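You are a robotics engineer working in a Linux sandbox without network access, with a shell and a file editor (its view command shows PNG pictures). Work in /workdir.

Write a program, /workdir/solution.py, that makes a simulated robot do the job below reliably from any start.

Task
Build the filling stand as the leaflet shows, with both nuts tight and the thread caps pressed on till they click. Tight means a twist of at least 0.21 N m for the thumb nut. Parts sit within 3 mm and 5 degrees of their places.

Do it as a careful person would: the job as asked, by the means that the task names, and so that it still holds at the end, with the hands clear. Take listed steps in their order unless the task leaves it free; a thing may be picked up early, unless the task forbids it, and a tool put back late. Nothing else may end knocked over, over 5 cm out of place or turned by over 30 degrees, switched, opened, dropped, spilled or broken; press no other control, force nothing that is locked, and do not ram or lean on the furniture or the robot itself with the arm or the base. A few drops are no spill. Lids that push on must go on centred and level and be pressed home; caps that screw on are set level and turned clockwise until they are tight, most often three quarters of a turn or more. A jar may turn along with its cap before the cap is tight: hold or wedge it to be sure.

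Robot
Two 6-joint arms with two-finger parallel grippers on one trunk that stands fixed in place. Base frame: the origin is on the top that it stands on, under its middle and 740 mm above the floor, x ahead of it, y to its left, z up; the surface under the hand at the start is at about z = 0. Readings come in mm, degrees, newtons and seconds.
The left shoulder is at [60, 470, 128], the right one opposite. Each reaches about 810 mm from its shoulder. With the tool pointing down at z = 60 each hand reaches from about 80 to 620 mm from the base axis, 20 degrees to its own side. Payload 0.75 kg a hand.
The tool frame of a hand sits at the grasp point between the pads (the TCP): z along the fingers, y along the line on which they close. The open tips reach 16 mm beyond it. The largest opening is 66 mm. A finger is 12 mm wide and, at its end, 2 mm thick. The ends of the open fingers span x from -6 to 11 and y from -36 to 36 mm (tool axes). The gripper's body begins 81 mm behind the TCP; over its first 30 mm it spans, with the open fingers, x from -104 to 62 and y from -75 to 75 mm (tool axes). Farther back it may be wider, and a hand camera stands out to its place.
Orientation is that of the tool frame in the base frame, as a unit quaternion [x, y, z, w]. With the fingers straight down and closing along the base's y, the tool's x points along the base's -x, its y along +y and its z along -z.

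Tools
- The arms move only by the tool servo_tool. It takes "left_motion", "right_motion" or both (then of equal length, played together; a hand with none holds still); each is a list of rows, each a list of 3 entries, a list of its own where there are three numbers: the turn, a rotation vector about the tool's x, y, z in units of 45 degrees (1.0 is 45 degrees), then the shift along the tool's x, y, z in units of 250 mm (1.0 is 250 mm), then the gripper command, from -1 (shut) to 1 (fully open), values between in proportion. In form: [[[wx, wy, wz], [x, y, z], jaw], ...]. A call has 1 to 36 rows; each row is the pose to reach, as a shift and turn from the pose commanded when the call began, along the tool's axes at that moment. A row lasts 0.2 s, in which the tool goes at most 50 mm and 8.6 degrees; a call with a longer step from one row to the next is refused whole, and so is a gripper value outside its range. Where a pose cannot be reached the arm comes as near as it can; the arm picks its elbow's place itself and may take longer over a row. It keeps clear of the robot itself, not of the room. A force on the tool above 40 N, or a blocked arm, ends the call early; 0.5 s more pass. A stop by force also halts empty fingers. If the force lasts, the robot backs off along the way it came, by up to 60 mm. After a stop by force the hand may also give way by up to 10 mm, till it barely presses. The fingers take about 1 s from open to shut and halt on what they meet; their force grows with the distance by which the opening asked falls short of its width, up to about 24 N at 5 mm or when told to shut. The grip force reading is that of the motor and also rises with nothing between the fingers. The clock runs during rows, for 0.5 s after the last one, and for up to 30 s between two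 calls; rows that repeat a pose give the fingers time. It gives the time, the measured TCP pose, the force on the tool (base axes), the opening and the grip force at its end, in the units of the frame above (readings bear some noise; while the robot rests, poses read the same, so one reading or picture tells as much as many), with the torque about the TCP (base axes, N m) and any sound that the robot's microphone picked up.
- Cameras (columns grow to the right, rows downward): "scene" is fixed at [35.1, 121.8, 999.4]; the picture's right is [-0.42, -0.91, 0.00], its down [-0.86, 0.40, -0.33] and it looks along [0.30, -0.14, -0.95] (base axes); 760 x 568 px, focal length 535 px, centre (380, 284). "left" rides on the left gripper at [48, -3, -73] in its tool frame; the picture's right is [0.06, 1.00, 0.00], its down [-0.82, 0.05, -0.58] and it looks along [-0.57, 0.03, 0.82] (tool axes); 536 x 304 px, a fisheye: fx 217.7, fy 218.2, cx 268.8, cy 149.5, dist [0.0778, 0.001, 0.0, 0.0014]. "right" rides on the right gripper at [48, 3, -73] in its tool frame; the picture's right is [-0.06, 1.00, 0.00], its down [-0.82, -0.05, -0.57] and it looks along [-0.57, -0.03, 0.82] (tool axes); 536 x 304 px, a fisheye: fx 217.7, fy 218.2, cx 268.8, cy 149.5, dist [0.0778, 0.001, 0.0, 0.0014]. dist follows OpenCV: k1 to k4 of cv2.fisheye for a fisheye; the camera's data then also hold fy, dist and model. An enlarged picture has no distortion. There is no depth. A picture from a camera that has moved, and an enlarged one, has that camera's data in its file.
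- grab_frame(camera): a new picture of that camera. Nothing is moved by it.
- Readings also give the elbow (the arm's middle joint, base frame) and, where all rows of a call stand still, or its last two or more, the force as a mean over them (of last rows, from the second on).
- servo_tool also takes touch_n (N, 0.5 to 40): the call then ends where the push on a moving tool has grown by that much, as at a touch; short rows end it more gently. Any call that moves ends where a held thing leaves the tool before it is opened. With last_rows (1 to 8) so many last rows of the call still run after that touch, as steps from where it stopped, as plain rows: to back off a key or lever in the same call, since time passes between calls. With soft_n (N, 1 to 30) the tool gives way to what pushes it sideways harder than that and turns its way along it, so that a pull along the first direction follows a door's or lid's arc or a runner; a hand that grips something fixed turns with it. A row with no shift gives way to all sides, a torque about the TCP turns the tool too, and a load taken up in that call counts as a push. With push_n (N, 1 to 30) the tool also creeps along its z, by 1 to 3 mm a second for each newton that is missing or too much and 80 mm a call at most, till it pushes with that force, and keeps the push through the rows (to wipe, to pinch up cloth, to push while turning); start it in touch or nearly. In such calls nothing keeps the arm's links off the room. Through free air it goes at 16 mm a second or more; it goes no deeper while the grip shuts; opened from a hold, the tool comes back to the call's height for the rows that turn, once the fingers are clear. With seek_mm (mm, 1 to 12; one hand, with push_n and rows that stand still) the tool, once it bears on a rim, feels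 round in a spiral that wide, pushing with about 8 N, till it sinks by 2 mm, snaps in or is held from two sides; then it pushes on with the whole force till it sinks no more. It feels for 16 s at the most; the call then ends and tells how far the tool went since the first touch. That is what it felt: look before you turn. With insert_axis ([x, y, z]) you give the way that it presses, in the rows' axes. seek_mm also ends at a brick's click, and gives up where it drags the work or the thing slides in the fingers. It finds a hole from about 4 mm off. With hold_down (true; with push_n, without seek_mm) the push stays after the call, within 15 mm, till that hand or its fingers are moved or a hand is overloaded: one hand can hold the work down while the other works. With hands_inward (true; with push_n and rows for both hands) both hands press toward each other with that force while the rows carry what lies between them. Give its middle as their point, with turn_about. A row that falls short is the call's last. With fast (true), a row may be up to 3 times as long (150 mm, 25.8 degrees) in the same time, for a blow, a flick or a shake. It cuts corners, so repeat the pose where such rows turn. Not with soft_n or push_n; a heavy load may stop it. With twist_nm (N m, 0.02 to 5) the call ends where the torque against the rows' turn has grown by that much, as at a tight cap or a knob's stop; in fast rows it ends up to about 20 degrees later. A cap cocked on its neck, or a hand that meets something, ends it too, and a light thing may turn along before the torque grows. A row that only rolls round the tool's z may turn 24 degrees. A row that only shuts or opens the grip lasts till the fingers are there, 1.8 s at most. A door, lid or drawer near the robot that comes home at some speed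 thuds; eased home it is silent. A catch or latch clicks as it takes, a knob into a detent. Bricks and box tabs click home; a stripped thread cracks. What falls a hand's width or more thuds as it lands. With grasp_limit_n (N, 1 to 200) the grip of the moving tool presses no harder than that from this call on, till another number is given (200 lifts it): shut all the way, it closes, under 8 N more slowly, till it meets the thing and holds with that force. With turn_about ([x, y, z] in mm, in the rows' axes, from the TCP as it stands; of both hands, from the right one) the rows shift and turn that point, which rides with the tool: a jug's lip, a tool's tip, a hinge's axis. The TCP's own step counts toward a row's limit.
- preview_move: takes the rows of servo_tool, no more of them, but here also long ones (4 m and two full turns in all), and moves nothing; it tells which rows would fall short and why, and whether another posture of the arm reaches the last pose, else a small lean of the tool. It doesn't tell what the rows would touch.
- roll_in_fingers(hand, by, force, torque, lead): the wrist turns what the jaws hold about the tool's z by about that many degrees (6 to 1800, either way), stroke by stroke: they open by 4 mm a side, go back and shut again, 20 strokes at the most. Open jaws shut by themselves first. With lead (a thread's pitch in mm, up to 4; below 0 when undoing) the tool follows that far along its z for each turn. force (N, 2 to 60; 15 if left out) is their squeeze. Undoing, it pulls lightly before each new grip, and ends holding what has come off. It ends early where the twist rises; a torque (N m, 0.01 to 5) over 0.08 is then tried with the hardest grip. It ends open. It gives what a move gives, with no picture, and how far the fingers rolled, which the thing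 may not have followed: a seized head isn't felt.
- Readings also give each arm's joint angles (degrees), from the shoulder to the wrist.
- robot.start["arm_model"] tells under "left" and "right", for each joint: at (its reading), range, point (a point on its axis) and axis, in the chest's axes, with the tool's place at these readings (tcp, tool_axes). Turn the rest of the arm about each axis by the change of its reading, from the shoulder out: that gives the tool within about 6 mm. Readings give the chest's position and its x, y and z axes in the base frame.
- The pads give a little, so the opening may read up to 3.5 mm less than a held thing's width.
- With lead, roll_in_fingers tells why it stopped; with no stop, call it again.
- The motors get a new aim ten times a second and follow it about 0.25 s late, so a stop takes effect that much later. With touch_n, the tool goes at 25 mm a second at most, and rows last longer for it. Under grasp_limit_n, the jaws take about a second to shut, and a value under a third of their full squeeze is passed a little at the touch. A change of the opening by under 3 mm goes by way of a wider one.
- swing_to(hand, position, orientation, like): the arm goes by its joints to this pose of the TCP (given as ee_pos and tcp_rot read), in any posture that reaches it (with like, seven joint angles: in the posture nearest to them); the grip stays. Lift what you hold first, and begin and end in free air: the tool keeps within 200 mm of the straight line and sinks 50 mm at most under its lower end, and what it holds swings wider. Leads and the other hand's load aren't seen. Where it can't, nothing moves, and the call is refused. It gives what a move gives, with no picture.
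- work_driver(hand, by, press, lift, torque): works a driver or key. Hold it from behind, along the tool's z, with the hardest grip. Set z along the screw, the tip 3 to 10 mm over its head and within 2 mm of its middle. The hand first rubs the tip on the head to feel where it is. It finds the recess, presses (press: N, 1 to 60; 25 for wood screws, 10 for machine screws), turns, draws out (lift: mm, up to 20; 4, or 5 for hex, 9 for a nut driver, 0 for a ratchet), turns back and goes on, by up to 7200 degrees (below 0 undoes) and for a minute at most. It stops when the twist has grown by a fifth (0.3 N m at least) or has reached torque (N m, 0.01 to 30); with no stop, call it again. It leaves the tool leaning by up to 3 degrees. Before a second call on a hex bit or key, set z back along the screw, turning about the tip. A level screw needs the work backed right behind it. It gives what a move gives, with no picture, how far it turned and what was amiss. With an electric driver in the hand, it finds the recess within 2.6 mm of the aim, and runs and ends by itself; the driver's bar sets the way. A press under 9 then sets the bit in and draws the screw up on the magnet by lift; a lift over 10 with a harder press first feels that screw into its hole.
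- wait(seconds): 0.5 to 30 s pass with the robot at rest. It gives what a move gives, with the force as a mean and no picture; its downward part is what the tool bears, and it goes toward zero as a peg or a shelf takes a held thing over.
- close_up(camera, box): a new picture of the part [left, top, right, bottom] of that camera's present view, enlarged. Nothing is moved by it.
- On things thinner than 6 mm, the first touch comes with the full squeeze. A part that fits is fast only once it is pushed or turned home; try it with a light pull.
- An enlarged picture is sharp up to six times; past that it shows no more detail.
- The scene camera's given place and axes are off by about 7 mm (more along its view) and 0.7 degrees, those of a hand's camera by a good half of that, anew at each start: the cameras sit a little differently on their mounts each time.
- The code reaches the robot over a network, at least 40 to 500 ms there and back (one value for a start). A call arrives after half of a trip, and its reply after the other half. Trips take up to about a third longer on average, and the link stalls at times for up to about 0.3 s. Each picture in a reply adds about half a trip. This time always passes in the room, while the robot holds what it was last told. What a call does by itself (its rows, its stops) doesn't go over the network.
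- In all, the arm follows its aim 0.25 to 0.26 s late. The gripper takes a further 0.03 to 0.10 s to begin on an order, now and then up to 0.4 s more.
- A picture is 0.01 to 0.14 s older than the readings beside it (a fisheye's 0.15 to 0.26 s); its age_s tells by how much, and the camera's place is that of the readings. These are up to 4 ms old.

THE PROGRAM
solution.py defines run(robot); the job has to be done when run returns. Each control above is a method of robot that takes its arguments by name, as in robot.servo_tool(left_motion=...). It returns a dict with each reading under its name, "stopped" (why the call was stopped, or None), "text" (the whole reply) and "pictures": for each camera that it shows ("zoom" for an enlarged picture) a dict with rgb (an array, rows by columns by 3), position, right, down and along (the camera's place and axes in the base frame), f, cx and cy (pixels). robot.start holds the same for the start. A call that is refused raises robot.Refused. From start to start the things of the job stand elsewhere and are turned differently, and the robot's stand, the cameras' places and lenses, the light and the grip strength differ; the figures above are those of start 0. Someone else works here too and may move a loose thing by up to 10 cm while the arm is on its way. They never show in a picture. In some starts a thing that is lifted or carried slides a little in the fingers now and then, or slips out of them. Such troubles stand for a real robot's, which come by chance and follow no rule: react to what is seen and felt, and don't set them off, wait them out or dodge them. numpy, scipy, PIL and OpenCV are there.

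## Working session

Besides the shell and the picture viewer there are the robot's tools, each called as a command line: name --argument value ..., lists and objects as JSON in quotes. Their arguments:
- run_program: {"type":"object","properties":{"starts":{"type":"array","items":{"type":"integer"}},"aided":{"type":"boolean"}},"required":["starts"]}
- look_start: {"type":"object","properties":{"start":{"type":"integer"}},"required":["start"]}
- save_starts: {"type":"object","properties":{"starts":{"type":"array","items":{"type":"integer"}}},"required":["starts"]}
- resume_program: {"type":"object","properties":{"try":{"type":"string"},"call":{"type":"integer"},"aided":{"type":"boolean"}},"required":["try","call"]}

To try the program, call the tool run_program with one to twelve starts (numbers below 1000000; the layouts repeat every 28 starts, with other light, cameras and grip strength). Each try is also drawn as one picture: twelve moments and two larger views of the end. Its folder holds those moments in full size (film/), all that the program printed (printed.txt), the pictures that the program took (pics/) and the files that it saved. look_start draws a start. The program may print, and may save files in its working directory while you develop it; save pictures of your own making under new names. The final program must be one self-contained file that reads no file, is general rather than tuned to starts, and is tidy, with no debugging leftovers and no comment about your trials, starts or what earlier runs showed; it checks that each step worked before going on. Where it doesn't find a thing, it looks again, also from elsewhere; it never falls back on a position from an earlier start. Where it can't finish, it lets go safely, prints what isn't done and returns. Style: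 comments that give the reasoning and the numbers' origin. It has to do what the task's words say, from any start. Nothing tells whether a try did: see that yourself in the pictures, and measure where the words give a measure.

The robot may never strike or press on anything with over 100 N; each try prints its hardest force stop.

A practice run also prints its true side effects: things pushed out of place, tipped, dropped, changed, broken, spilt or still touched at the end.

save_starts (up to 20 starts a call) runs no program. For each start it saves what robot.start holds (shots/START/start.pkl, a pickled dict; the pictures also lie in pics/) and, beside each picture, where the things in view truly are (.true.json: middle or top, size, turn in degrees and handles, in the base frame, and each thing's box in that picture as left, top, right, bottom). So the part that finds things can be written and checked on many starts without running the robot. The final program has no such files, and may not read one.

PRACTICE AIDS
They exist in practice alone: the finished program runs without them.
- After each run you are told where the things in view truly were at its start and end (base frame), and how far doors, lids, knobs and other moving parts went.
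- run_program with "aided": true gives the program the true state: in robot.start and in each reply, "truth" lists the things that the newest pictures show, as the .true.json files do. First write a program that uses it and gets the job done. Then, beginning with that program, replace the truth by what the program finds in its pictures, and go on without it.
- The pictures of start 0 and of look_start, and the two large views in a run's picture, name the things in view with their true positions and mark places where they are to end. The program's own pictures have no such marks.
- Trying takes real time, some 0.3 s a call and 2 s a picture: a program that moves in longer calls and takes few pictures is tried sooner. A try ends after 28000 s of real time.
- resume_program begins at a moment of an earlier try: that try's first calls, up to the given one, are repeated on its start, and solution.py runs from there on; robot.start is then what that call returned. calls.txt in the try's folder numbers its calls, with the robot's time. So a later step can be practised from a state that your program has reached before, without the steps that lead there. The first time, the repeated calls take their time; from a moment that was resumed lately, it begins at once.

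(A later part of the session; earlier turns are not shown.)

run_program --starts '[86,103,88,63,65,66,67,69,70,72]'

```text
start 86: the program ran to its end; ended at 1563 s after 934 calls; force stops 0; side effects: none; picture: runs/025_start86/film.png
truly, at the start (base frame, mm): stand base middle [324.0, -102.0, 111.0], turned -88.0 degrees; drip tray middle [428.0, -115.0, 11.0], turned -90.0 degrees; uncapped bottle middle [62.0, -130.0, 77.0], turned -70.0 degrees; filling funnel middle [485.0, 151.0, 39.0], turned -103.0 degrees; funnel rail middle [499.0, -107.0, 18.0], turned -91.0 degrees; uncapped bottle middle [123.0, -266.0, 77.0], turned 26.0 degrees; filling funnel middle [216.0, -74.0, 39.0], turned 95.0 degrees; strainer middle [322.0, -423.0, 9.0], turned 54.0 degrees; strainer middle [260.0, -331.0, 9.0], turned -141.0 degrees; uncapped bottle middle [418.0, -364.0, 77.0], turned -74.0 degrees; filling funnel middle [208.0, 15.0, 39.0], turned 85.0 degrees; funnel lid middle [374.0, 204.0, 13.0], turned 91.0 degrees; funnel lid middle [102.0, 102.0, 13.0], turned -129.0 degrees; spacer middle [198.0, -273.0, 25.0], turned 60.0 degrees; strainer middle [408.0, -464.0, 9.0], turned -52.0 degrees; spacer middle [201.0, -205.0, 25.0], turned -60.0 degrees
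truly, at the end (base frame, mm): stand base middle [329.0, -101.0, 111.0], turned -89.0 degrees; drip tray middle [329.0, -101.0, 25.0], turned -89.0 degrees; uncapped bottle middle [331.0, -168.0, 95.0], turned -114.0 degrees; filling funnel middle [329.0, -33.0, 199.0], turned -83.0 degrees; funnel rail middle [329.0, -102.0, 188.0], turned -89.0 degrees; uncapped bottle middle [330.0, -33.0, 95.0], turned 12.0 degrees; filling funnel middle [330.0, -102.0, 199.0], turned 96.0 degrees; strainer middle [329.0, -31.0, 227.0], turned 159.0 degrees; strainer middle [330.0, -102.0, 227.0], turned -93.0 degrees; uncapped bottle middle [329.0, -99.0, 95.0], turned -27.0 degrees; filling funnel middle [331.0, -169.0, 199.0], turned 57.0 degrees; funnel lid middle [331.0, -168.0, 244.0], turned 32.0 degrees; funnel lid middle [329.0, -32.0, 244.0], turned 143.0 degrees; spacer middle [330.0, -230.0, 159.0], turned 46.0 degrees; strainer middle [332.0, -168.0, 227.0], turned -36.0 degrees; spacer middle [327.0, 26.0, 159.0], turned 93.0 degrees
tray: the tray has slipped out of the fingers
strainer: the strainer has slipped out of the fingers
The filling stand is built.
real 2111 s, cpu 64 s, 934 calls, 422 MB

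start 103: the program ran to its end; ended at 1391 s after 891 calls; force stops 0; side effects: none; picture: runs/025_start103/film.png
truly, at the start (base frame, mm): stand base middle [321.0, -129.0, 111.0], turned -92.0 degrees; drip tray middle [427.0, -140.0, 11.0], turned -89.0 degrees; uncapped bottle middle [202.0, -457.0, 77.0], turned -165.0 degrees; filling funnel middle [304.0, 199.0, 39.0], turned -61.0 degrees; funnel rail middle [501.0, -109.0, 18.0], turned -91.0 degrees; uncapped bottle middle [348.0, -381.0, 77.0], turned 20.0 degrees; filling funnel middle [467.0, 298.0, 39.0], turned 126.0 degrees; strainer middle [393.0, -469.0, 9.0], turned -28.0 degrees; strainer middle [451.0, -385.0, 9.0], turned -74.0 degrees; uncapped bottle middle [598.0, -413.0, 77.0], turned 23.0 degrees; filling funnel middle [270.0, 107.0, 41.0], turned -88.0 degrees; funnel lid middle [103.0, 18.0, 13.0], turned -14.0 degrees; funnel lid middle [611.0, 169.0, 13.0], turned 115.0 degrees; spacer middle [278.0, -334.0, 25.0], turned -96.0 degrees; strainer middle [202.0, -202.0, 9.0], turned -9.0 degrees; spacer middle [282.0, -405.0, 25.0], turned -125.0 degrees
truly, at the end (base frame, mm): stand base middle [320.0, -129.0, 111.0], turned -91.0 degrees; drip tray middle [319.0, -130.0, 25.0], turned -91.0 degrees; uncapped bottle middle [316.0, -198.0, 95.0], turned -136.0 degrees; filling funnel middle [321.0, -61.0, 199.0], turned -123.0 degrees; funnel rail middle [320.0, -129.0, 188.0], turned -91.0 degrees; uncapped bottle middle [319.0, -129.0, 95.0], turned 63.0 degrees; filling funnel middle [320.0, -128.0, 199.0], turned -26.0 degrees; strainer middle [319.0, -195.0, 227.0], turned -45.0 degrees; strainer middle [322.0, -60.0, 227.0], turned -31.0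 degrees; uncapped bottle middle [320.0, -61.0, 95.0], turned 66.0 degrees; filling funnel middle [319.0, -196.0, 199.0], turned -75.0 degrees; funnel lid middle [319.0, -195.0, 244.0], turned -1.0 degrees; funnel lid middle [321.0, -62.0, 244.0], turned 114.0 degrees; spacer middle [316.0, -258.0, 159.0], turned -68.0 degrees; strainer middle [320.0, -127.0, 227.0], turned -10.0 degrees; spacer middle [323.0, -1.0, 159.0], turned -128.0 degrees
The filling stand is built.
real 1932 s, cpu 39 s, 891 calls, 302 MB

start 88: the program ran to its end; ended at 1620 s after 995 calls; force stops 1, the hardest at 40 N; side effects: none; picture: runs/025_start88/film.png
truly, at the start (base frame, mm): stand base middle [333.0, -106.0, 111.0], turned -89.0 degrees; drip tray middle [428.0, -115.0, 11.0], turned -90.0 degrees; uncapped bottle middle [267.0, -489.0, 77.0], turned 89.0 degrees; filling funnel middle [296.0, 147.0, 39.0], turned 3.0 degrees; funnel rail middle [501.0, -104.0, 18.0], turned -90.0 degrees; uncapped bottle middle [207.0, -297.0, 77.0], turned 112.0 degrees; filling funnel middle [432.0, 148.0, 39.0], turned -91.0 degrees; strainer middle [546.0, -397.0, 9.0], turned -54.0 degrees; strainer middle [285.0, -317.0, 9.0], turned 99.0 degrees; uncapped bottle middle [378.0, -332.0, 77.0], turned -145.0 degrees; filling funnel middle [139.0, -93.0, 39.0], turned 99.0 degrees; funnel lid middle [139.0, 212.0, 13.0], turned 38.0 degrees; funnel lid middle [533.0, 180.0, 13.0], turned 159.0 degrees; spacer middle [170.0, -15.0, 25.0], turned -23.0 degrees; strainer middle [383.0, -448.0, 9.0], turned 158.0 degrees; spacer middle [140.0, -369.0, 25.0], turned -104.0 degrees
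truly, at the end (base frame, mm): stand base middle [333.0, -106.0, 111.0], turned -89.0 degrees; drip tray middle [334.0, -106.0, 25.0], turned -89.0 degrees; uncapped bottle middle [335.0, -176.0, 95.0], turned 59.0 degrees; filling funnel middle [334.0, -38.0, 199.0], turned -10.0 degrees; funnel rail middle [334.0, -105.0, 188.0], turned -89.0 degrees; uncapped bottle middle [334.0, -38.0, 95.0], turned 112.0 degrees; filling funnel middle [334.0, -105.0, 199.0], turned -31.0 degrees; strainer middle [336.0, -172.0, 227.0], turned 39.0 degrees; uncapped bottle middle [334.0, -106.0, 95.0], turned -116.0 degrees; filling funnel middle [335.0, -173.0, 199.0], turned 82.0 degrees; funnel lid middle [336.0, -172.0, 244.0], turned -22.0 degrees; funnel lid middle [335.0, -39.0, 244.0], turned 174.0 degrees; spacer middle [334.0, -235.0, 159.0], turned -53.0 degrees; strainer middle [335.0, -105.0, 227.0], turned 159.0 degrees; funnel lid middle [334.0, -105.0, 244.0], turned 49.0 degrees; thumb nut middle [332.0, 22.0, 200.0], turned -23.0 degrees
spacer: the spacer is not where it was
lid: the right arm was stopped: stopped in row 2 (right hand): the force on the tool passed its limit at 40 N (the readings are from after the stop); the commanded pose is now the measured one
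The filling stand is built.
real 2111 s, cpu 57 s, 995 calls, 378 MB

start 63: the program ran to its end; ended at 1553 s after 861 calls; force stops 1, the hardest at 40 N; side effects: none; picture: runs/025_start63/film.png
truly, at the start (base frame, mm): stand base middle [313.0, -140.0, 111.0], turned -90.0 degrees; drip tray middle [421.0, -140.0, 11.0], turned -90.0 degrees; uncapped bottle middle [496.0, -322.0, 77.0], turned -154.0 degrees; filling funnel middle [42.0, 152.0, 39.0], turned 102.0 degrees; funnel rail middle [509.0, -115.0, 18.0], turned -90.0 degrees; uncapped bottle middle [146.0, -336.0, 77.0], turned -28.0 degrees; filling funnel middle [93.0, 9.0, 39.0], turned -96.0 degrees; strainer middle [130.0, -252.0, 9.0], turned 121.0 degrees; strainer middle [466.0, -403.0, 9.0], turned -15.0 degrees; uncapped bottle middle [392.0, -475.0, 77.0], turned 101.0 degrees; filling funnel middle [80.0, -98.0, 39.0], turned 83.0 degrees; funnel lid middle [435.0, 178.0, 13.0], turned 121.0 degrees; funnel lid middle [504.0, 284.0, 13.0], turned -135.0 degrees; spacer middle [236.0, -120.0, 25.0], turned 133.0 degrees; strainer middle [253.0, -456.0, 9.0], turned 16.0 degrees; spacer middle [360.0, -371.0, 25.0], turned -3.0 degrees
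truly, at the end (base frame, mm): stand base middle [308.0, -138.0, 111.0], turned -92.0 degrees; drip tray middle [308.0, -139.0, 25.0], turned -92.0 degrees; uncapped bottle middle [304.0, -206.0, 95.0], turned -126.0 degrees; filling funnel middle [312.0, -69.0, 199.0], turned -169.0 degrees; funnel rail middle [308.0, -138.0, 188.0], turned -92.0 degrees; uncapped bottle middle [309.0, -72.0, 95.0], turned -29.0 degrees; filling funnel middle [309.0, -137.0, 199.0], turned -23.0 degrees; strainer middle [309.0, -137.0, 227.0], turned 103.0 degrees; strainer middle [312.0, -69.0, 227.0], turned 28.0 degrees; uncapped bottle middle [307.0, -138.0, 95.0], turned 129.0 degrees; filling funnel middle [306.0, -205.0, 199.0], turned 126.0 degrees; funnel lid middle [306.0, -205.0, 244.0], turned 42.0 degrees; funnel lid middle [313.0, -70.0, 244.0], turned 89.0 degrees; spacer middle [314.0, -10.0, 159.0], turned 166.0 degrees; strainer middle [306.0, -204.0, 227.0], turned -1.0 degrees; spacer middle [302.0, -266.0, 159.0], turned 4.0 degrees
The filling stand is built.
real 2020 s, cpu 42 s, 861 calls, 300 MB

start 65: the program ran to its end; ended at 1449 s after 860 calls; force stops 0; side effects: none; picture: runs/025_start65/film.png
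truly, at the start (base frame, mm): stand base middle [321.0, -128.0, 111.0], turned -88.0 degrees; drip tray middle [418.0, -168.0, 11.0], turned -88.0 degrees; uncapped bottle middle [156.0, -4.0, 77.0], turned 169.0 degrees; filling funnel middle [335.0, 100.0, 41.0], turned -87.0 degrees; funnel rail middle [504.0, -146.0, 18.0], turned -93.0 degrees; uncapped bottle middle [489.0, -430.0, 77.0], turned 26.0 degrees; filling funnel middle [423.0, 105.0, 41.0], turned -87.0 degrees; strainer middle [261.0, -436.0, 9.0], turned 103.0 degrees; strainer middle [493.0, -344.0, 9.0], turned -89.0 degrees; uncapped bottle middle [389.0, -347.0, 77.0], turned 49.0 degrees; filling funnel middle [215.0, 222.0, 39.0], turned -147.0 degrees; funnel lid middle [624.0, 196.0, 13.0], turned -49.0 degrees; funnel lid middle [430.0, 215.0, 13.0], turned 101.0 degrees; spacer middle [136.0, 64.0, 25.0], turned -140.0 degrees; strainer middle [139.0, -210.0, 9.0], turned -138.0 degrees; spacer middle [259.0, -337.0, 25.0], turned -97.0 degrees
truly, at the end (base frame, mm): stand base middle [320.0, -128.0, 111.0], turned -88.0 degrees; drip tray middle [320.0, -128.0, 25.0], turned -88.0 degrees; uncapped bottle middle [324.0, -195.0, 95.0], turned 141.0 degrees; filling funnel middle [318.0, -59.0, 199.0], turned 35.0 degrees; funnel rail middle [320.0, -128.0, 188.0], turned -88.0 degrees; uncapped bottle middle [321.0, -127.0, 95.0], turned 74.0 degrees; filling funnel middle [320.0, -128.0, 199.0], turned -11.0 degrees; strainer middle [318.0, -58.0, 227.0], turned -42.0 degrees; uncapped bottle middle [318.0, -59.0, 95.0], turned 96.0 degrees; filling funnel middle [323.0, -194.0, 199.0], turned 168.0 degrees; funnel lid middle [323.0, -194.0, 244.0], turned -123.0 degrees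; funnel lid middle [318.0, -60.0, 244.0], turned 163.0 degrees; spacer middle [315.0, 0.0, 159.0], turned -148.0 degrees; strainer middle [324.0, -193.0, 227.0], turned -166.0 degrees; spacer middle [324.0, -256.0, 159.0], turned -80.0 degrees; funnel lid middle [321.0, -129.0, 244.0], turned 30.0 degrees
The filling stand is built.
real 1939 s, cpu 41 s, 860 calls, 300 MB

start 66: the simulator could not run this start; take another

start 67: the program ran to its end; ended at 1770 s after 1015 calls; force stops 0; side effects: none; picture: runs/025_start67/film.png
truly, at the start (base frame, mm): stand base middle [296.0, -103.0, 111.0], turned -81.0 degrees; drip tray middle [422.0, -155.0, 11.0], turned -94.0 degrees; uncapped bottle middle [465.0, -460.0, 77.0], turned 178.0 degrees; filling funnel middle [348.0, 97.0, 41.0], turned -90.0 degrees; funnel rail middle [509.0, -115.0, 18.0], turned -90.0 degrees; uncapped bottle middle [387.0, -396.0, 77.0], turned 2.0 degrees; filling funnel middle [556.0, 245.0, 39.0], turned 76.0 degrees; strainer middle [296.0, -321.0, 9.0], turned 161.0 degrees; strainer middle [534.0, -452.0, 9.0], turned 174.0 degrees; uncapped bottle middle [469.0, -357.0, 77.0], turned -138.0 degrees; filling funnel middle [151.0, 47.0, 39.0], turned -74.0 degrees; funnel lid middle [320.0, 192.0, 13.0], turned 123.0 degrees; funnel lid middle [469.0, 185.0, 13.0], turned -94.0 degrees; spacer middle [428.0, 14.0, 25.0], turned 169.0 degrees; strainer middle [300.0, -412.0, 9.0], turned -18.0 degrees; spacer middle [122.0, -94.0, 25.0], turned -85.0 degrees
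truly, at the end (base frame, mm): stand base middle [296.0, -103.0, 111.0], turned -81.0 degrees; drip tray middle [296.0, -102.0, 25.0], turned -81.0 degrees; uncapped bottle middle [307.0, -170.0, 95.0], turned -127.0 degrees; filling funnel middle [286.0, -35.0, 199.0], turned 26.0 degrees; funnel rail middle [295.0, -103.0, 188.0], turned -81.0 degrees; uncapped bottle middle [286.0, -33.0, 95.0], turned 56.0 degrees; filling funnel middle [296.0, -102.0, 199.0], turned 0.0 degrees; strainer middle [306.0, -168.0, 227.0], turned -85.0 degrees; uncapped bottle middle [296.0, -103.0, 95.0], turned -98.0 degrees; filling funnel middle [306.0, -169.0, 199.0], turned -80.0 degrees; funnel lid middle [306.0, -168.0, 244.0], turned 87.0 degrees; funnel lid middle [287.0, -35.0, 244.0], turned -71.0 degrees; spacer middle [277.0, 24.0, 159.0], turned 164.0 degrees; strainer middle [287.0, -34.0, 227.0], turned -9.0 degrees; spacer middle [314.0, -229.0, 159.0], turned -119.0 degrees; funnel lid middle [297.0, -103.0, 244.0], turned 167.0 degrees
nut: the nut is not where it was
The filling stand is built.
real 2319 s, cpu 48 s, 1015 calls, 299 MB

start 69: the program ran to its end; ended at 1525 s after 925 calls; force stops 2, the hardest at 40 N; side effects: handle stand tipped; six handle tipped; six handle was pushed out of place; handle stand was pushed out of place; picture: runs/025_start69/film.png
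truly, at the start (base frame, mm): stand base middle [326.0, -102.0, 111.0], turned -89.0 degrees; drip tray middle [431.0, -66.0, 11.0], turned -89.0 degrees; uncapped bottle middle [162.0, -318.0, 77.0], turned 168.0 degrees; filling funnel middle [373.0, 108.0, 41.0], turned -92.0 degrees; funnel rail middle [509.0, -115.0, 18.0], turned -90.0 degrees; uncapped bottle middle [104.0, -271.0, 77.0], turned 54.0 degrees; filling funnel middle [89.0, 109.0, 39.0], turned -41.0 degrees; strainer middle [447.0, -318.0, 9.0], turned 85.0 degrees; strainer middle [315.0, -392.0, 9.0], turned -92.0 degrees; uncapped bottle middle [527.0, -430.0, 77.0], turned 16.0 degrees; filling funnel middle [218.0, -213.0, 39.0], turned -174.0 degrees; funnel lid middle [187.0, 166.0, 13.0], turned -45.0 degrees; funnel lid middle [462.0, 238.0, 13.0], turned 133.0 degrees; spacer middle [214.0, -52.0, 25.0], turned 175.0 degrees; strainer middle [344.0, -320.0, 9.0], turned -173.0 degrees; spacer middle [217.0, -1.0, 25.0], turned 137.0 degrees
truly, at the end (base frame, mm): stand base middle [327.0, -102.0, 111.0], turned -89.0 degrees; drip tray middle [327.0, -102.0, 25.0], turned -89.0 degrees; uncapped bottle middle [328.0, -102.0, 95.0], turned 170.0 degrees; filling funnel middle [325.0, -34.0, 199.0], turned -31.0 degrees; funnel rail middle [327.0, -102.0, 188.0], turned -89.0 degrees; uncapped bottle middle [326.0, -34.0, 95.0], turned 41.0 degrees; filling funnel middle [328.0, -101.0, 199.0], turned 106.0 degrees; strainer middle [325.0, -34.0, 227.0], turned 102.0 degrees; strainer middle [329.0, -100.0, 227.0], turned -46.0 degrees; uncapped bottle middle [330.0, -170.0, 95.0], turned 48.0 degrees; filling funnel middle [329.0, -169.0, 199.0], turned 157.0 degrees; funnel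 lid middle [328.0, -168.0, 244.0], turned -72.0 degrees; funnel lid middle [325.0, -34.0, 244.0], turned 164.0 degrees; spacer middle [325.0, 25.0, 159.0], turned -173.0 degrees; strainer middle [330.0, -168.0, 227.0], turned -82.0 degrees; spacer middle [328.0, -231.0, 159.0], turned 116.0 degrees
nut: the nut is not where it was
lid: the left arm was stopped: stopped in row 17 (left hand): the force on the tool passed its limit at 40 N (the readings are from after the stop); the commanded pose is now the measured one
The filling stand is built.
real 2035 s, cpu 50 s, 925 calls, 302 MB

start 70: the program ran to its end; ended at 1666 s after 989 calls; force stops 3, the hardest at 40 N; side effects: none; picture: runs/025_start70/film.png
truly, at the start (base frame, mm): stand base middle [312.0, -155.0, 111.0], turned -93.0 degrees; drip tray middle [413.0, -181.0, 11.0], turned -90.0 degrees; uncapped bottle middle [455.0, -462.0, 77.0], turned 44.0 degrees; filling funnel middle [348.0, 97.0, 41.0], turned -90.0 degrees; funnel rail middle [498.0, -124.0, 18.0], turned -91.0 degrees; uncapped bottle middle [161.0, -366.0, 77.0], turned 150.0 degrees; filling funnel middle [488.0, 89.0, 39.0], turned 161.0 degrees; strainer middle [468.0, -345.0, 9.0], turned 87.0 degrees; strainer middle [607.0, -387.0, 9.0], turned -123.0 degrees; uncapped bottle middle [178.0, -154.0, 77.0], turned -152.0 degrees; filling funnel middle [106.0, -30.0, 39.0], turned -141.0 degrees; funnel lid middle [346.0, 218.0, 13.0], turned -88.0 degrees; funnel lid middle [444.0, 194.0, 13.0], turned -120.0 degrees; spacer middle [305.0, -349.0, 25.0], turned 47.0 degrees; strainer middle [87.0, -274.0, 9.0], turned -121.0 degrees; spacer middle [313.0, -480.0, 25.0], turned 39.0 degrees
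truly, at the end (base frame, mm): stand base middle [311.0, -155.0, 111.0], turned -92.0 degrees; drip tray middle [312.0, -155.0, 25.0], turned -92.0 degrees; uncapped bottle middle [312.0, -156.0, 95.0], turned 102.0 degrees; filling funnel middle [316.0, -87.0, 199.0], turned -80.0 degrees; funnel rail middle [312.0, -156.0, 188.0], turned -92.0 degrees; uncapped bottle middle [315.0, -87.0, 95.0], turned 164.0 degrees; filling funnel middle [312.0, -155.0, 199.0], turned 143.0 degrees; strainer middle [316.0, -87.0, 227.0], turned 130.0 degrees; uncapped bottle middle [308.0, -224.0, 95.0], turned 176.0 degrees; filling funnel middle [309.0, -223.0, 199.0], turned -112.0 degrees; funnel lid middle [310.0, -223.0, 244.0], turned -121.0 degrees; funnel lid middle [317.0, -88.0, 244.0], turned -77.0 degrees; spacer middle [316.0, -28.0, 159.0], turned 78.0 degrees; spacer middle [306.0, -283.0, 159.0], turned 7.0 degrees; funnel lid middle [313.0, -154.0, 244.0], turned -87.0 degrees; thumb nut middle [316.0, -27.0, 200.0], turned -1.0 degrees
The filling stand is built.
real 2225 s, cpu 39 s, 989 calls, 297 MB

start 72: the program ran to its end; ended at 1421 s after 815 calls; force stops 0; side effects: none; picture: runs/025_start72/film.png
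truly, at the start (base frame, mm): stand base middle [308.0, -132.0, 111.0], turned -94.0 degrees; drip tray middle [424.0, -111.0, 11.0], turned -86.0 degrees; uncapped bottle middle [270.0, -345.0, 77.0], turned -94.0 degrees; filling funnel middle [483.0, 99.0, 39.0], turned -93.0 degrees; funnel rail middle [509.0, -115.0, 18.0], turned -90.0 degrees; uncapped bottle middle [532.0, -454.0, 77.0], turned 75.0 degrees; filling funnel middle [115.0, 142.0, 39.0], turned -12.0 degrees; strainer middle [358.0, -462.0, 9.0], turned 148.0 degrees; strainer middle [434.0, -397.0, 9.0], turned -92.0 degrees; uncapped bottle middle [351.0, -355.0, 77.0], turned -164.0 degrees; filling funnel middle [135.0, 23.0, 39.0], turned -153.0 degrees; funnel lid middle [449.0, 234.0, 13.0], turned 2.0 degrees; funnel lid middle [539.0, 224.0, 13.0], turned -39.0 degrees; spacer middle [89.0, -195.0, 25.0], turned -1.0 degrees; strainer middle [189.0, -450.0, 9.0], turned -145.0 degrees; spacer middle [193.0, -144.0, 25.0], turned 50.0 degrees
truly, at the end (base frame, mm): stand base middle [307.0, -132.0, 111.0], turned -93.0 degrees; drip tray middle [306.0, -133.0, 25.0], turned -93.0 degrees; uncapped bottle middle [306.0, -134.0, 95.0], turned -67.0 degrees; filling funnel middle [311.0, -64.0, 199.0], turned -141.0 degrees; funnel rail middle [307.0, -132.0, 188.0], turned -93.0 degrees; uncapped bottle middle [311.0, -66.0, 95.0], turned 129.0 degrees; filling funnel middle [306.0, -132.0, 199.0], turned -76.0 degrees; strainer middle [304.0, -199.0, 227.0], turned 144.0 degrees; strainer middle [307.0, -131.0, 227.0], turned -50.0 degrees; uncapped bottle middle [301.0, -201.0, 95.0], turned -137.0 degrees; filling funnel middle [304.0, -199.0, 199.0], turned -172.0 degrees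; funnel lid middle [304.0, -198.0, 244.0], turned -79.0 degrees; funnel lid middle [311.0, -65.0, 244.0], turned 2.0 degrees; spacer middle [299.0, -260.0, 159.0], turned -50.0 degrees; spacer middle [315.0, -4.0, 159.0], turned 61.0 degrees; funnel lid middle [307.0, -133.0, 244.0], turned 11.0 degrees
The filling stand is built.
real 1849 s, cpu 41 s, 815 calls, 298 MB
```

```bash
cd /workdir; grep -n "!!.*stopped\|TROUBLE" runs/025_start*/trace.txt | grep -v twist | cut -c1-220; echo; grep -n "PICK\|PLACED\|SURVEY\|TROUBLE" runs/025_start69/trace.txt | cut -c1-200 | tail -32
```

```text
runs/025_start103/trace.txt:97: 285    !! stopped in row 4 (right hand): the torque grew by the amount asked; the commanded pose is now the measured one None w 26.9
runs/025_start103/trace.txt:152: 454    !! stopped in row 7 (right hand): the torque grew by the amount asked; the commanded pose is now the measured one None w 26.8
runs/025_start103/trace.txt:159: 483    !! stopped in row 23 (right hand): the torque grew by the amount asked; the commanded pose is now the measured one None w 26.8
runs/025_start103/trace.txt:176: 513    !! stopped in row 7 (right hand): the torque grew by the amount asked; the commanded pose is now the measured one None w 25.7
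runs/025_start63/trace.txt:104: 275    !! stopped in row 36 (right hand): the force on the tool passed its limit at 40 N (the readings are from after the stop); the commanded pose is now the measured one None w 25.3
runs/025_start63/trace.txt:169: 437    !! stopped in row 33 (right hand): the torque grew by the amount asked; the commanded pose is now the measured one None w 25.8
runs/025_start63/trace.txt:181: 458    !! stopped in row 7 (right hand): the torque grew by the amount asked; the commanded pose is now the measured one None w 26.1
runs/025_start63/trace.txt:188: 486    !! stopped in row 8 (right hand): the torque grew by the amount asked; the commanded pose is now the measured one None w 26.4
runs/025_start65/trace.txt:155: 417    !! stopped in row 35 (right hand): the torque grew by the amount asked; the commanded pose is now the measured one None w 26.7
runs/025_start65/trace.txt:167: 438    !! stopped in row 17 (right hand): the torque grew by the amount asked; the commanded pose is now the measured one None w 26.4
runs/025_start65/trace.txt:174: 462    !! stopped in row 15 (right hand): the torque grew by the amount asked; the commanded pose is now the measured one None w 25.7
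runs/025_start67/trace.txt:92: 251    !! stopped in row 11 (left hand): the torque grew by the amount asked; the commanded pose is now the measured one None w 26.7
runs/025_start67/trace.txt:109: 294    !! stopped in row 5 (left hand): the torque grew by the amount asked; the commanded pose is now the measured one None w 26.5
runs/025_start67/trace.txt:121: 333    !! stopped in row 7 (left hand): the torque grew by the amount asked; the commanded pose is now the measured one None w 25.8
runs/025_start67/trace.txt:140: 413 TROUBLE the nut is not where it was
runs/025_start67/trace.txt:155: 482    !! stopped in row 6 (right hand): the torque grew by the amount asked; the commanded pose is now the measured one None w 26.9
runs/025_start67/trace.txt:162: 512    !! stopped in row 11 (right hand): the torque grew by the amount asked; the commanded pose is now the measured one None w 25.8
runs/025_start67/trace.txt:169: 538    !! stopped in row 6 (right hand): the torque grew by the amount asked; the commanded pose is now the measured one None w 25.7
runs/025_start67/trace.txt:176: 567    !! stopped in row 6 (right hand): the torque grew by the amount asked; the commanded pose is now the measured one None w 25.5
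runs/025_start67/trace.txt:183: 594    !! stopped in row 10 (right hand): the torque grew by the amount asked; the commanded pose is now the measured one None w 25.6
runs/025_start67/trace.txt:190: 622    !! stopped in row 8 (right hand): the torque grew by the amount asked; the commanded pose is now the measured one None w 26.2
runs/025_start69/trace.txt:94: 227 TROUBLE the nut is not where it was
runs/025_start69/trace.txt:109: 294    !! stopped in row 26 (left hand): the force on the tool passed its limit at 40 N (the readings are from after the stop); the commanded pose is now the measured one None w 25.8
runs/025_start69/trace.txt:174: 463    !! stopped in row 6 (right hand): the torque grew by the amount asked; the commanded pose is now the measured one None w 26.8
runs/025_start69/trace.txt:186: 503    !! stopped in row 6 (right hand): the torque grew by the amount asked; the commanded pose is now the measured one None w 25.7
runs/025_start69/trace.txt:310: 835    !! stopped in row 17 (left hand): the force on the tool passed its limit at 40 N (the readings are from after the stop); the commanded pose is now the measured one None w 28.1
runs/025_start69/trace.txt:311: 836 TROUBLE the left arm was stopped: stopped in row 17 (left hand): the force on the tool passed its limit at 40 N (the readings are from after the stop); the commanded pose is now the me
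runs/025_start70/trace.txt:107: 294    !! stopped in row 4 (right hand): the torque grew by the amount asked; the commanded pose is now the measured one None w 25.8
runs/025_start70/trace.txt:109: 301    !! stopped in row 3 (right hand): the force on the tool passed its limit at 40 N (the readings are from after the stop); the commanded pose is now the measured one None w 25.8
runs/025_start70/trace.txt:115: 316    !! stopped in row 3 (right hand): the force on the tool passed its limit at 40 N (the readings are from after the stop); the commanded pose is now the measured one None w 26.9
runs/025_start70/trace.txt:122: 350    !! stopped in row 5 (right hand): the torque grew by the amount asked; the commanded pose is now the measured one None w 26.6
runs/025_start70/trace.txt:129: 384    !! stopped in row 6 (right hand): the torque grew by the amount asked; the commanded pose is now the measured one None w 25.9
runs/025_start70/trace.txt:131: 393    !! stopped in row 3 (right hand): the force on the tool passed its limit at 40 N (the readings are from after the stop); the commanded pose is now the measured one None w 25.9
runs/025_start70/trace.txt:137: 400    !! stopped in row 8 (right hand): the torque grew by the amount asked; the commanded pose is now the measured one None w 27.0
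runs/025_start70/trace.txt:165: 501    !! stopped in row 9 (right hand): the torque grew by the amount asked; the commanded pose is now the measured one None w 27.0
runs/025_start70/trace.txt:172: 526    !! stopped in row 11 (right hand): the torque grew by the amount asked; the commanded pose is now the measured one None w 26.9
runs/025_start70/trace.txt:179: 550    !! stopped in row 33 (right hand): the torque grew by the amount asked; the commanded pose is now the measured one None w 26.3
runs/025_start70/trace.txt:186: 561    !! stopped in row 11 (right hand): the torque grew by the amount asked; the commanded pose is now the measured one None w 25.7
runs/025_start72/trace.txt:165: 445    !! stopped in row 7 (right hand): the torque grew by the amount asked; the commanded pose is now the measured one None w 26.9
runs/025_start72/trace.txt:172: 475    !! stopped in row 6 (right hand): the torque grew by the amount asked; the commanded pose is now the measured one None w 25.9
runs/025_start86/trace.txt:6:  48    !! stopped in row 8 (right hand): the held thing left the tool; the commanded pose is now the measured one None w 0.1
runs/025_start86/trace.txt:7:  49 TROUBLE the tray has slipped out of the fingers
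runs/025_start86/trace.txt:114: 343    !! stopped in row 11 (left hand): the torque grew by the amount asked; the commanded pose is now the measured one None w 25.7
runs/025_start86/trace.txt:121: 369    !! stopped in row 8 (left hand): the torque grew by the amount asked; the commanded pose is now the measured one None w 25.7
runs/025_start86/trace.txt:128: 398    !! stopped in row 11 (left hand): the torque grew by the amount asked; the commanded pose is now the measured one None w 25.6
runs/025_start86/trace.txt:182: 544    !! stopped in row 6 (right hand): the torque grew by the amount asked; the commanded pose is now the measured one None w 25.6
runs/025_start86/trace.txt:257: 738    !! stopped in row 10 (right hand): the held thing left the tool; the commanded pose is now the measured one None w 0.0
runs/025_start86/trace.txt:258: 739 TROUBLE the strainer has slipped out of the fingers
runs/025_start88/trace.txt:83: 275 TROUBLE the spacer is not where it was
runs/025_start88/trace.txt:203: 568    !! stopped in row 4 (right hand): the torque grew by the amount asked; the commanded pose is now the measured one None w 27.0
runs/025_start88/trace.txt:210: 596    !! stopped in row 29 (right hand): the torque grew by the amount asked; the commanded pose is now the measured one None w 26.2
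runs/025_start88/trace.txt:217: 611    !! stopped in row 14 (right hand): the torque grew by the amount asked; the commanded pose is now the measured one None w 25.6
runs/025_start88/trace.txt:224: 634    !! stopped in row 7 (right hand): the torque grew by the amount asked; the commanded pose is now the measured one None w 25.8
runs/025_start88/trace.txt:343: 946    !! stopped in row 2 (right hand): the force on the tool passed its limit at 40 N (the readings are from after the stop); the commanded pose is now the measured one None w 28.5
runs/025_start88/trace.txt:345: 947 TROUBLE the right arm was stopped: stopped in row 2 (right hand): the force on the tool passed its limit at 40 N (the readings are from after the stop); the commanded pose is now the m

96: 265 PICK nut [100. 194.   0.] left cost 0.8 lean 10 to [325.  32. 200.]
104: 284 PLACED nut seated True sure True fast False [-0.6 -0.6 14.7 -7.9 10.5 -0. ]
156: 427 PICK nut [ 27. -96.   0.] right cost 1.1 lean 10 to [ 332. -224.  199.]
164: 449 PLACED nut seated True sure True fast False [-0.2  0.   0.1  0.3  0.1  0. ]
213: 623 PICK cap [ 205. -267.   -0.] right cost 3.6 lean 20 to [325.  32. 212.]
223: 640 PLACED cap seated True sure True fast True [0. 0. 0. 0. 0. 0.]
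224: 640 PICK cap [ 465. -389.   -0.] right cost 2.8 lean 10 to [ 332. -224.  211.]
234: 660 PLACED cap seated True sure True fast True [0. 0. 0. 0. 0. 0.]
235: 660 PICK funnel [372. 115.   1.] left cost 2.3 lean 30 to [326. -28. 161.]
245: 690 PLACED funnel seated True sure True fast False [ 0.3  0.6 -0.8 -0.1 -0.1  0. ]
246: 690 PICK funnel [ 220. -207.   -1.] right cost 0.0 lean 0 to [ 330. -163.  161.]
256: 716 PLACED funnel seated False sure True fast False [-1.   2.9 -2.1  1.6  0.5 -0. ]
257: 716 PICK funnel [ 333. -162.  159.] right cost 0.3 lean 0 to [ 330. -163.  161.]
267: 738 PLACED funnel seated True sure True fast False [-0.6  0.2 -0.6 -0.4  0.1  0. ]
268: 738 PICK funnel [ 88. 114.   0.] right cost 0.6 lean 10 to [328. -95. 161.]
278: 764 PLACED funnel seated True sure True fast False [-0.3  0.5 -0.3 -0.3 -0.5  0. ]
279: 764 PICK strainer [ 449. -310.    1.] right cost 0.4 lean 10 to [327. -28. 218.]
288: 790 PLACED strainer seated True sure True fast False [0. 0. 0. 0. 0. 0.]
289: 790 PICK strainer [ 318. -385.    1.] right cost 0.0 lean 0 to [329. -95. 219.]
298: 812 PLACED strainer seated True sure True fast False [0. 0. 0. 0. 0. 0.]
299: 812 PICK strainer [ 346. -312.    1.] right cost 0.1 lean 0 to [ 331. -163.  218.]
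308: 833 PLACED strainer seated True sure True fast False [0. 0. 0. 0. 0. 0.]
309: 833 PICK lid [459. 246.  -1.] left cost 2.5 lean 30 to [327. -27. 232.]
311: 836 TROUBLE the left arm was stopped: stopped in row 17 (left hand): the force on the tool passed its limit at 40 N (the readings are from after the stop); the commanded pose is now the measured 
312: 837 PICK lid [459. 246.  -1.] left cost 2.5 lean 30 to [327. -27. 232.]
321: 861 PLACED lid seated True sure True fast False [0. 0. 0. 0. 0. 0.]
322: 861 PICK lid [185. 171.  -0.] right cost 1.2 lean 20 to [ 331. -163.  232.]
331: 888 PLACED lid seated True sure True fast False [0. 0. 0. 0. 0. 0.]
332: 888 PICK lid [127.  -2.  -0.] right cost 0.4 lean 0 to [329. -95. 232.]
341: 903 PLACED lid seated False sure True fast False [-0.7  1.2 -4.2 -0.9 -0.2  0. ]
342: 903 PICK lid [330. -93. 228.] right cost 3.0 lean 10 to [329. -94. 232.]
351: 921 PLACED lid seated True sure True fast False [0. 0. 0. 0. 0. 0.]
```

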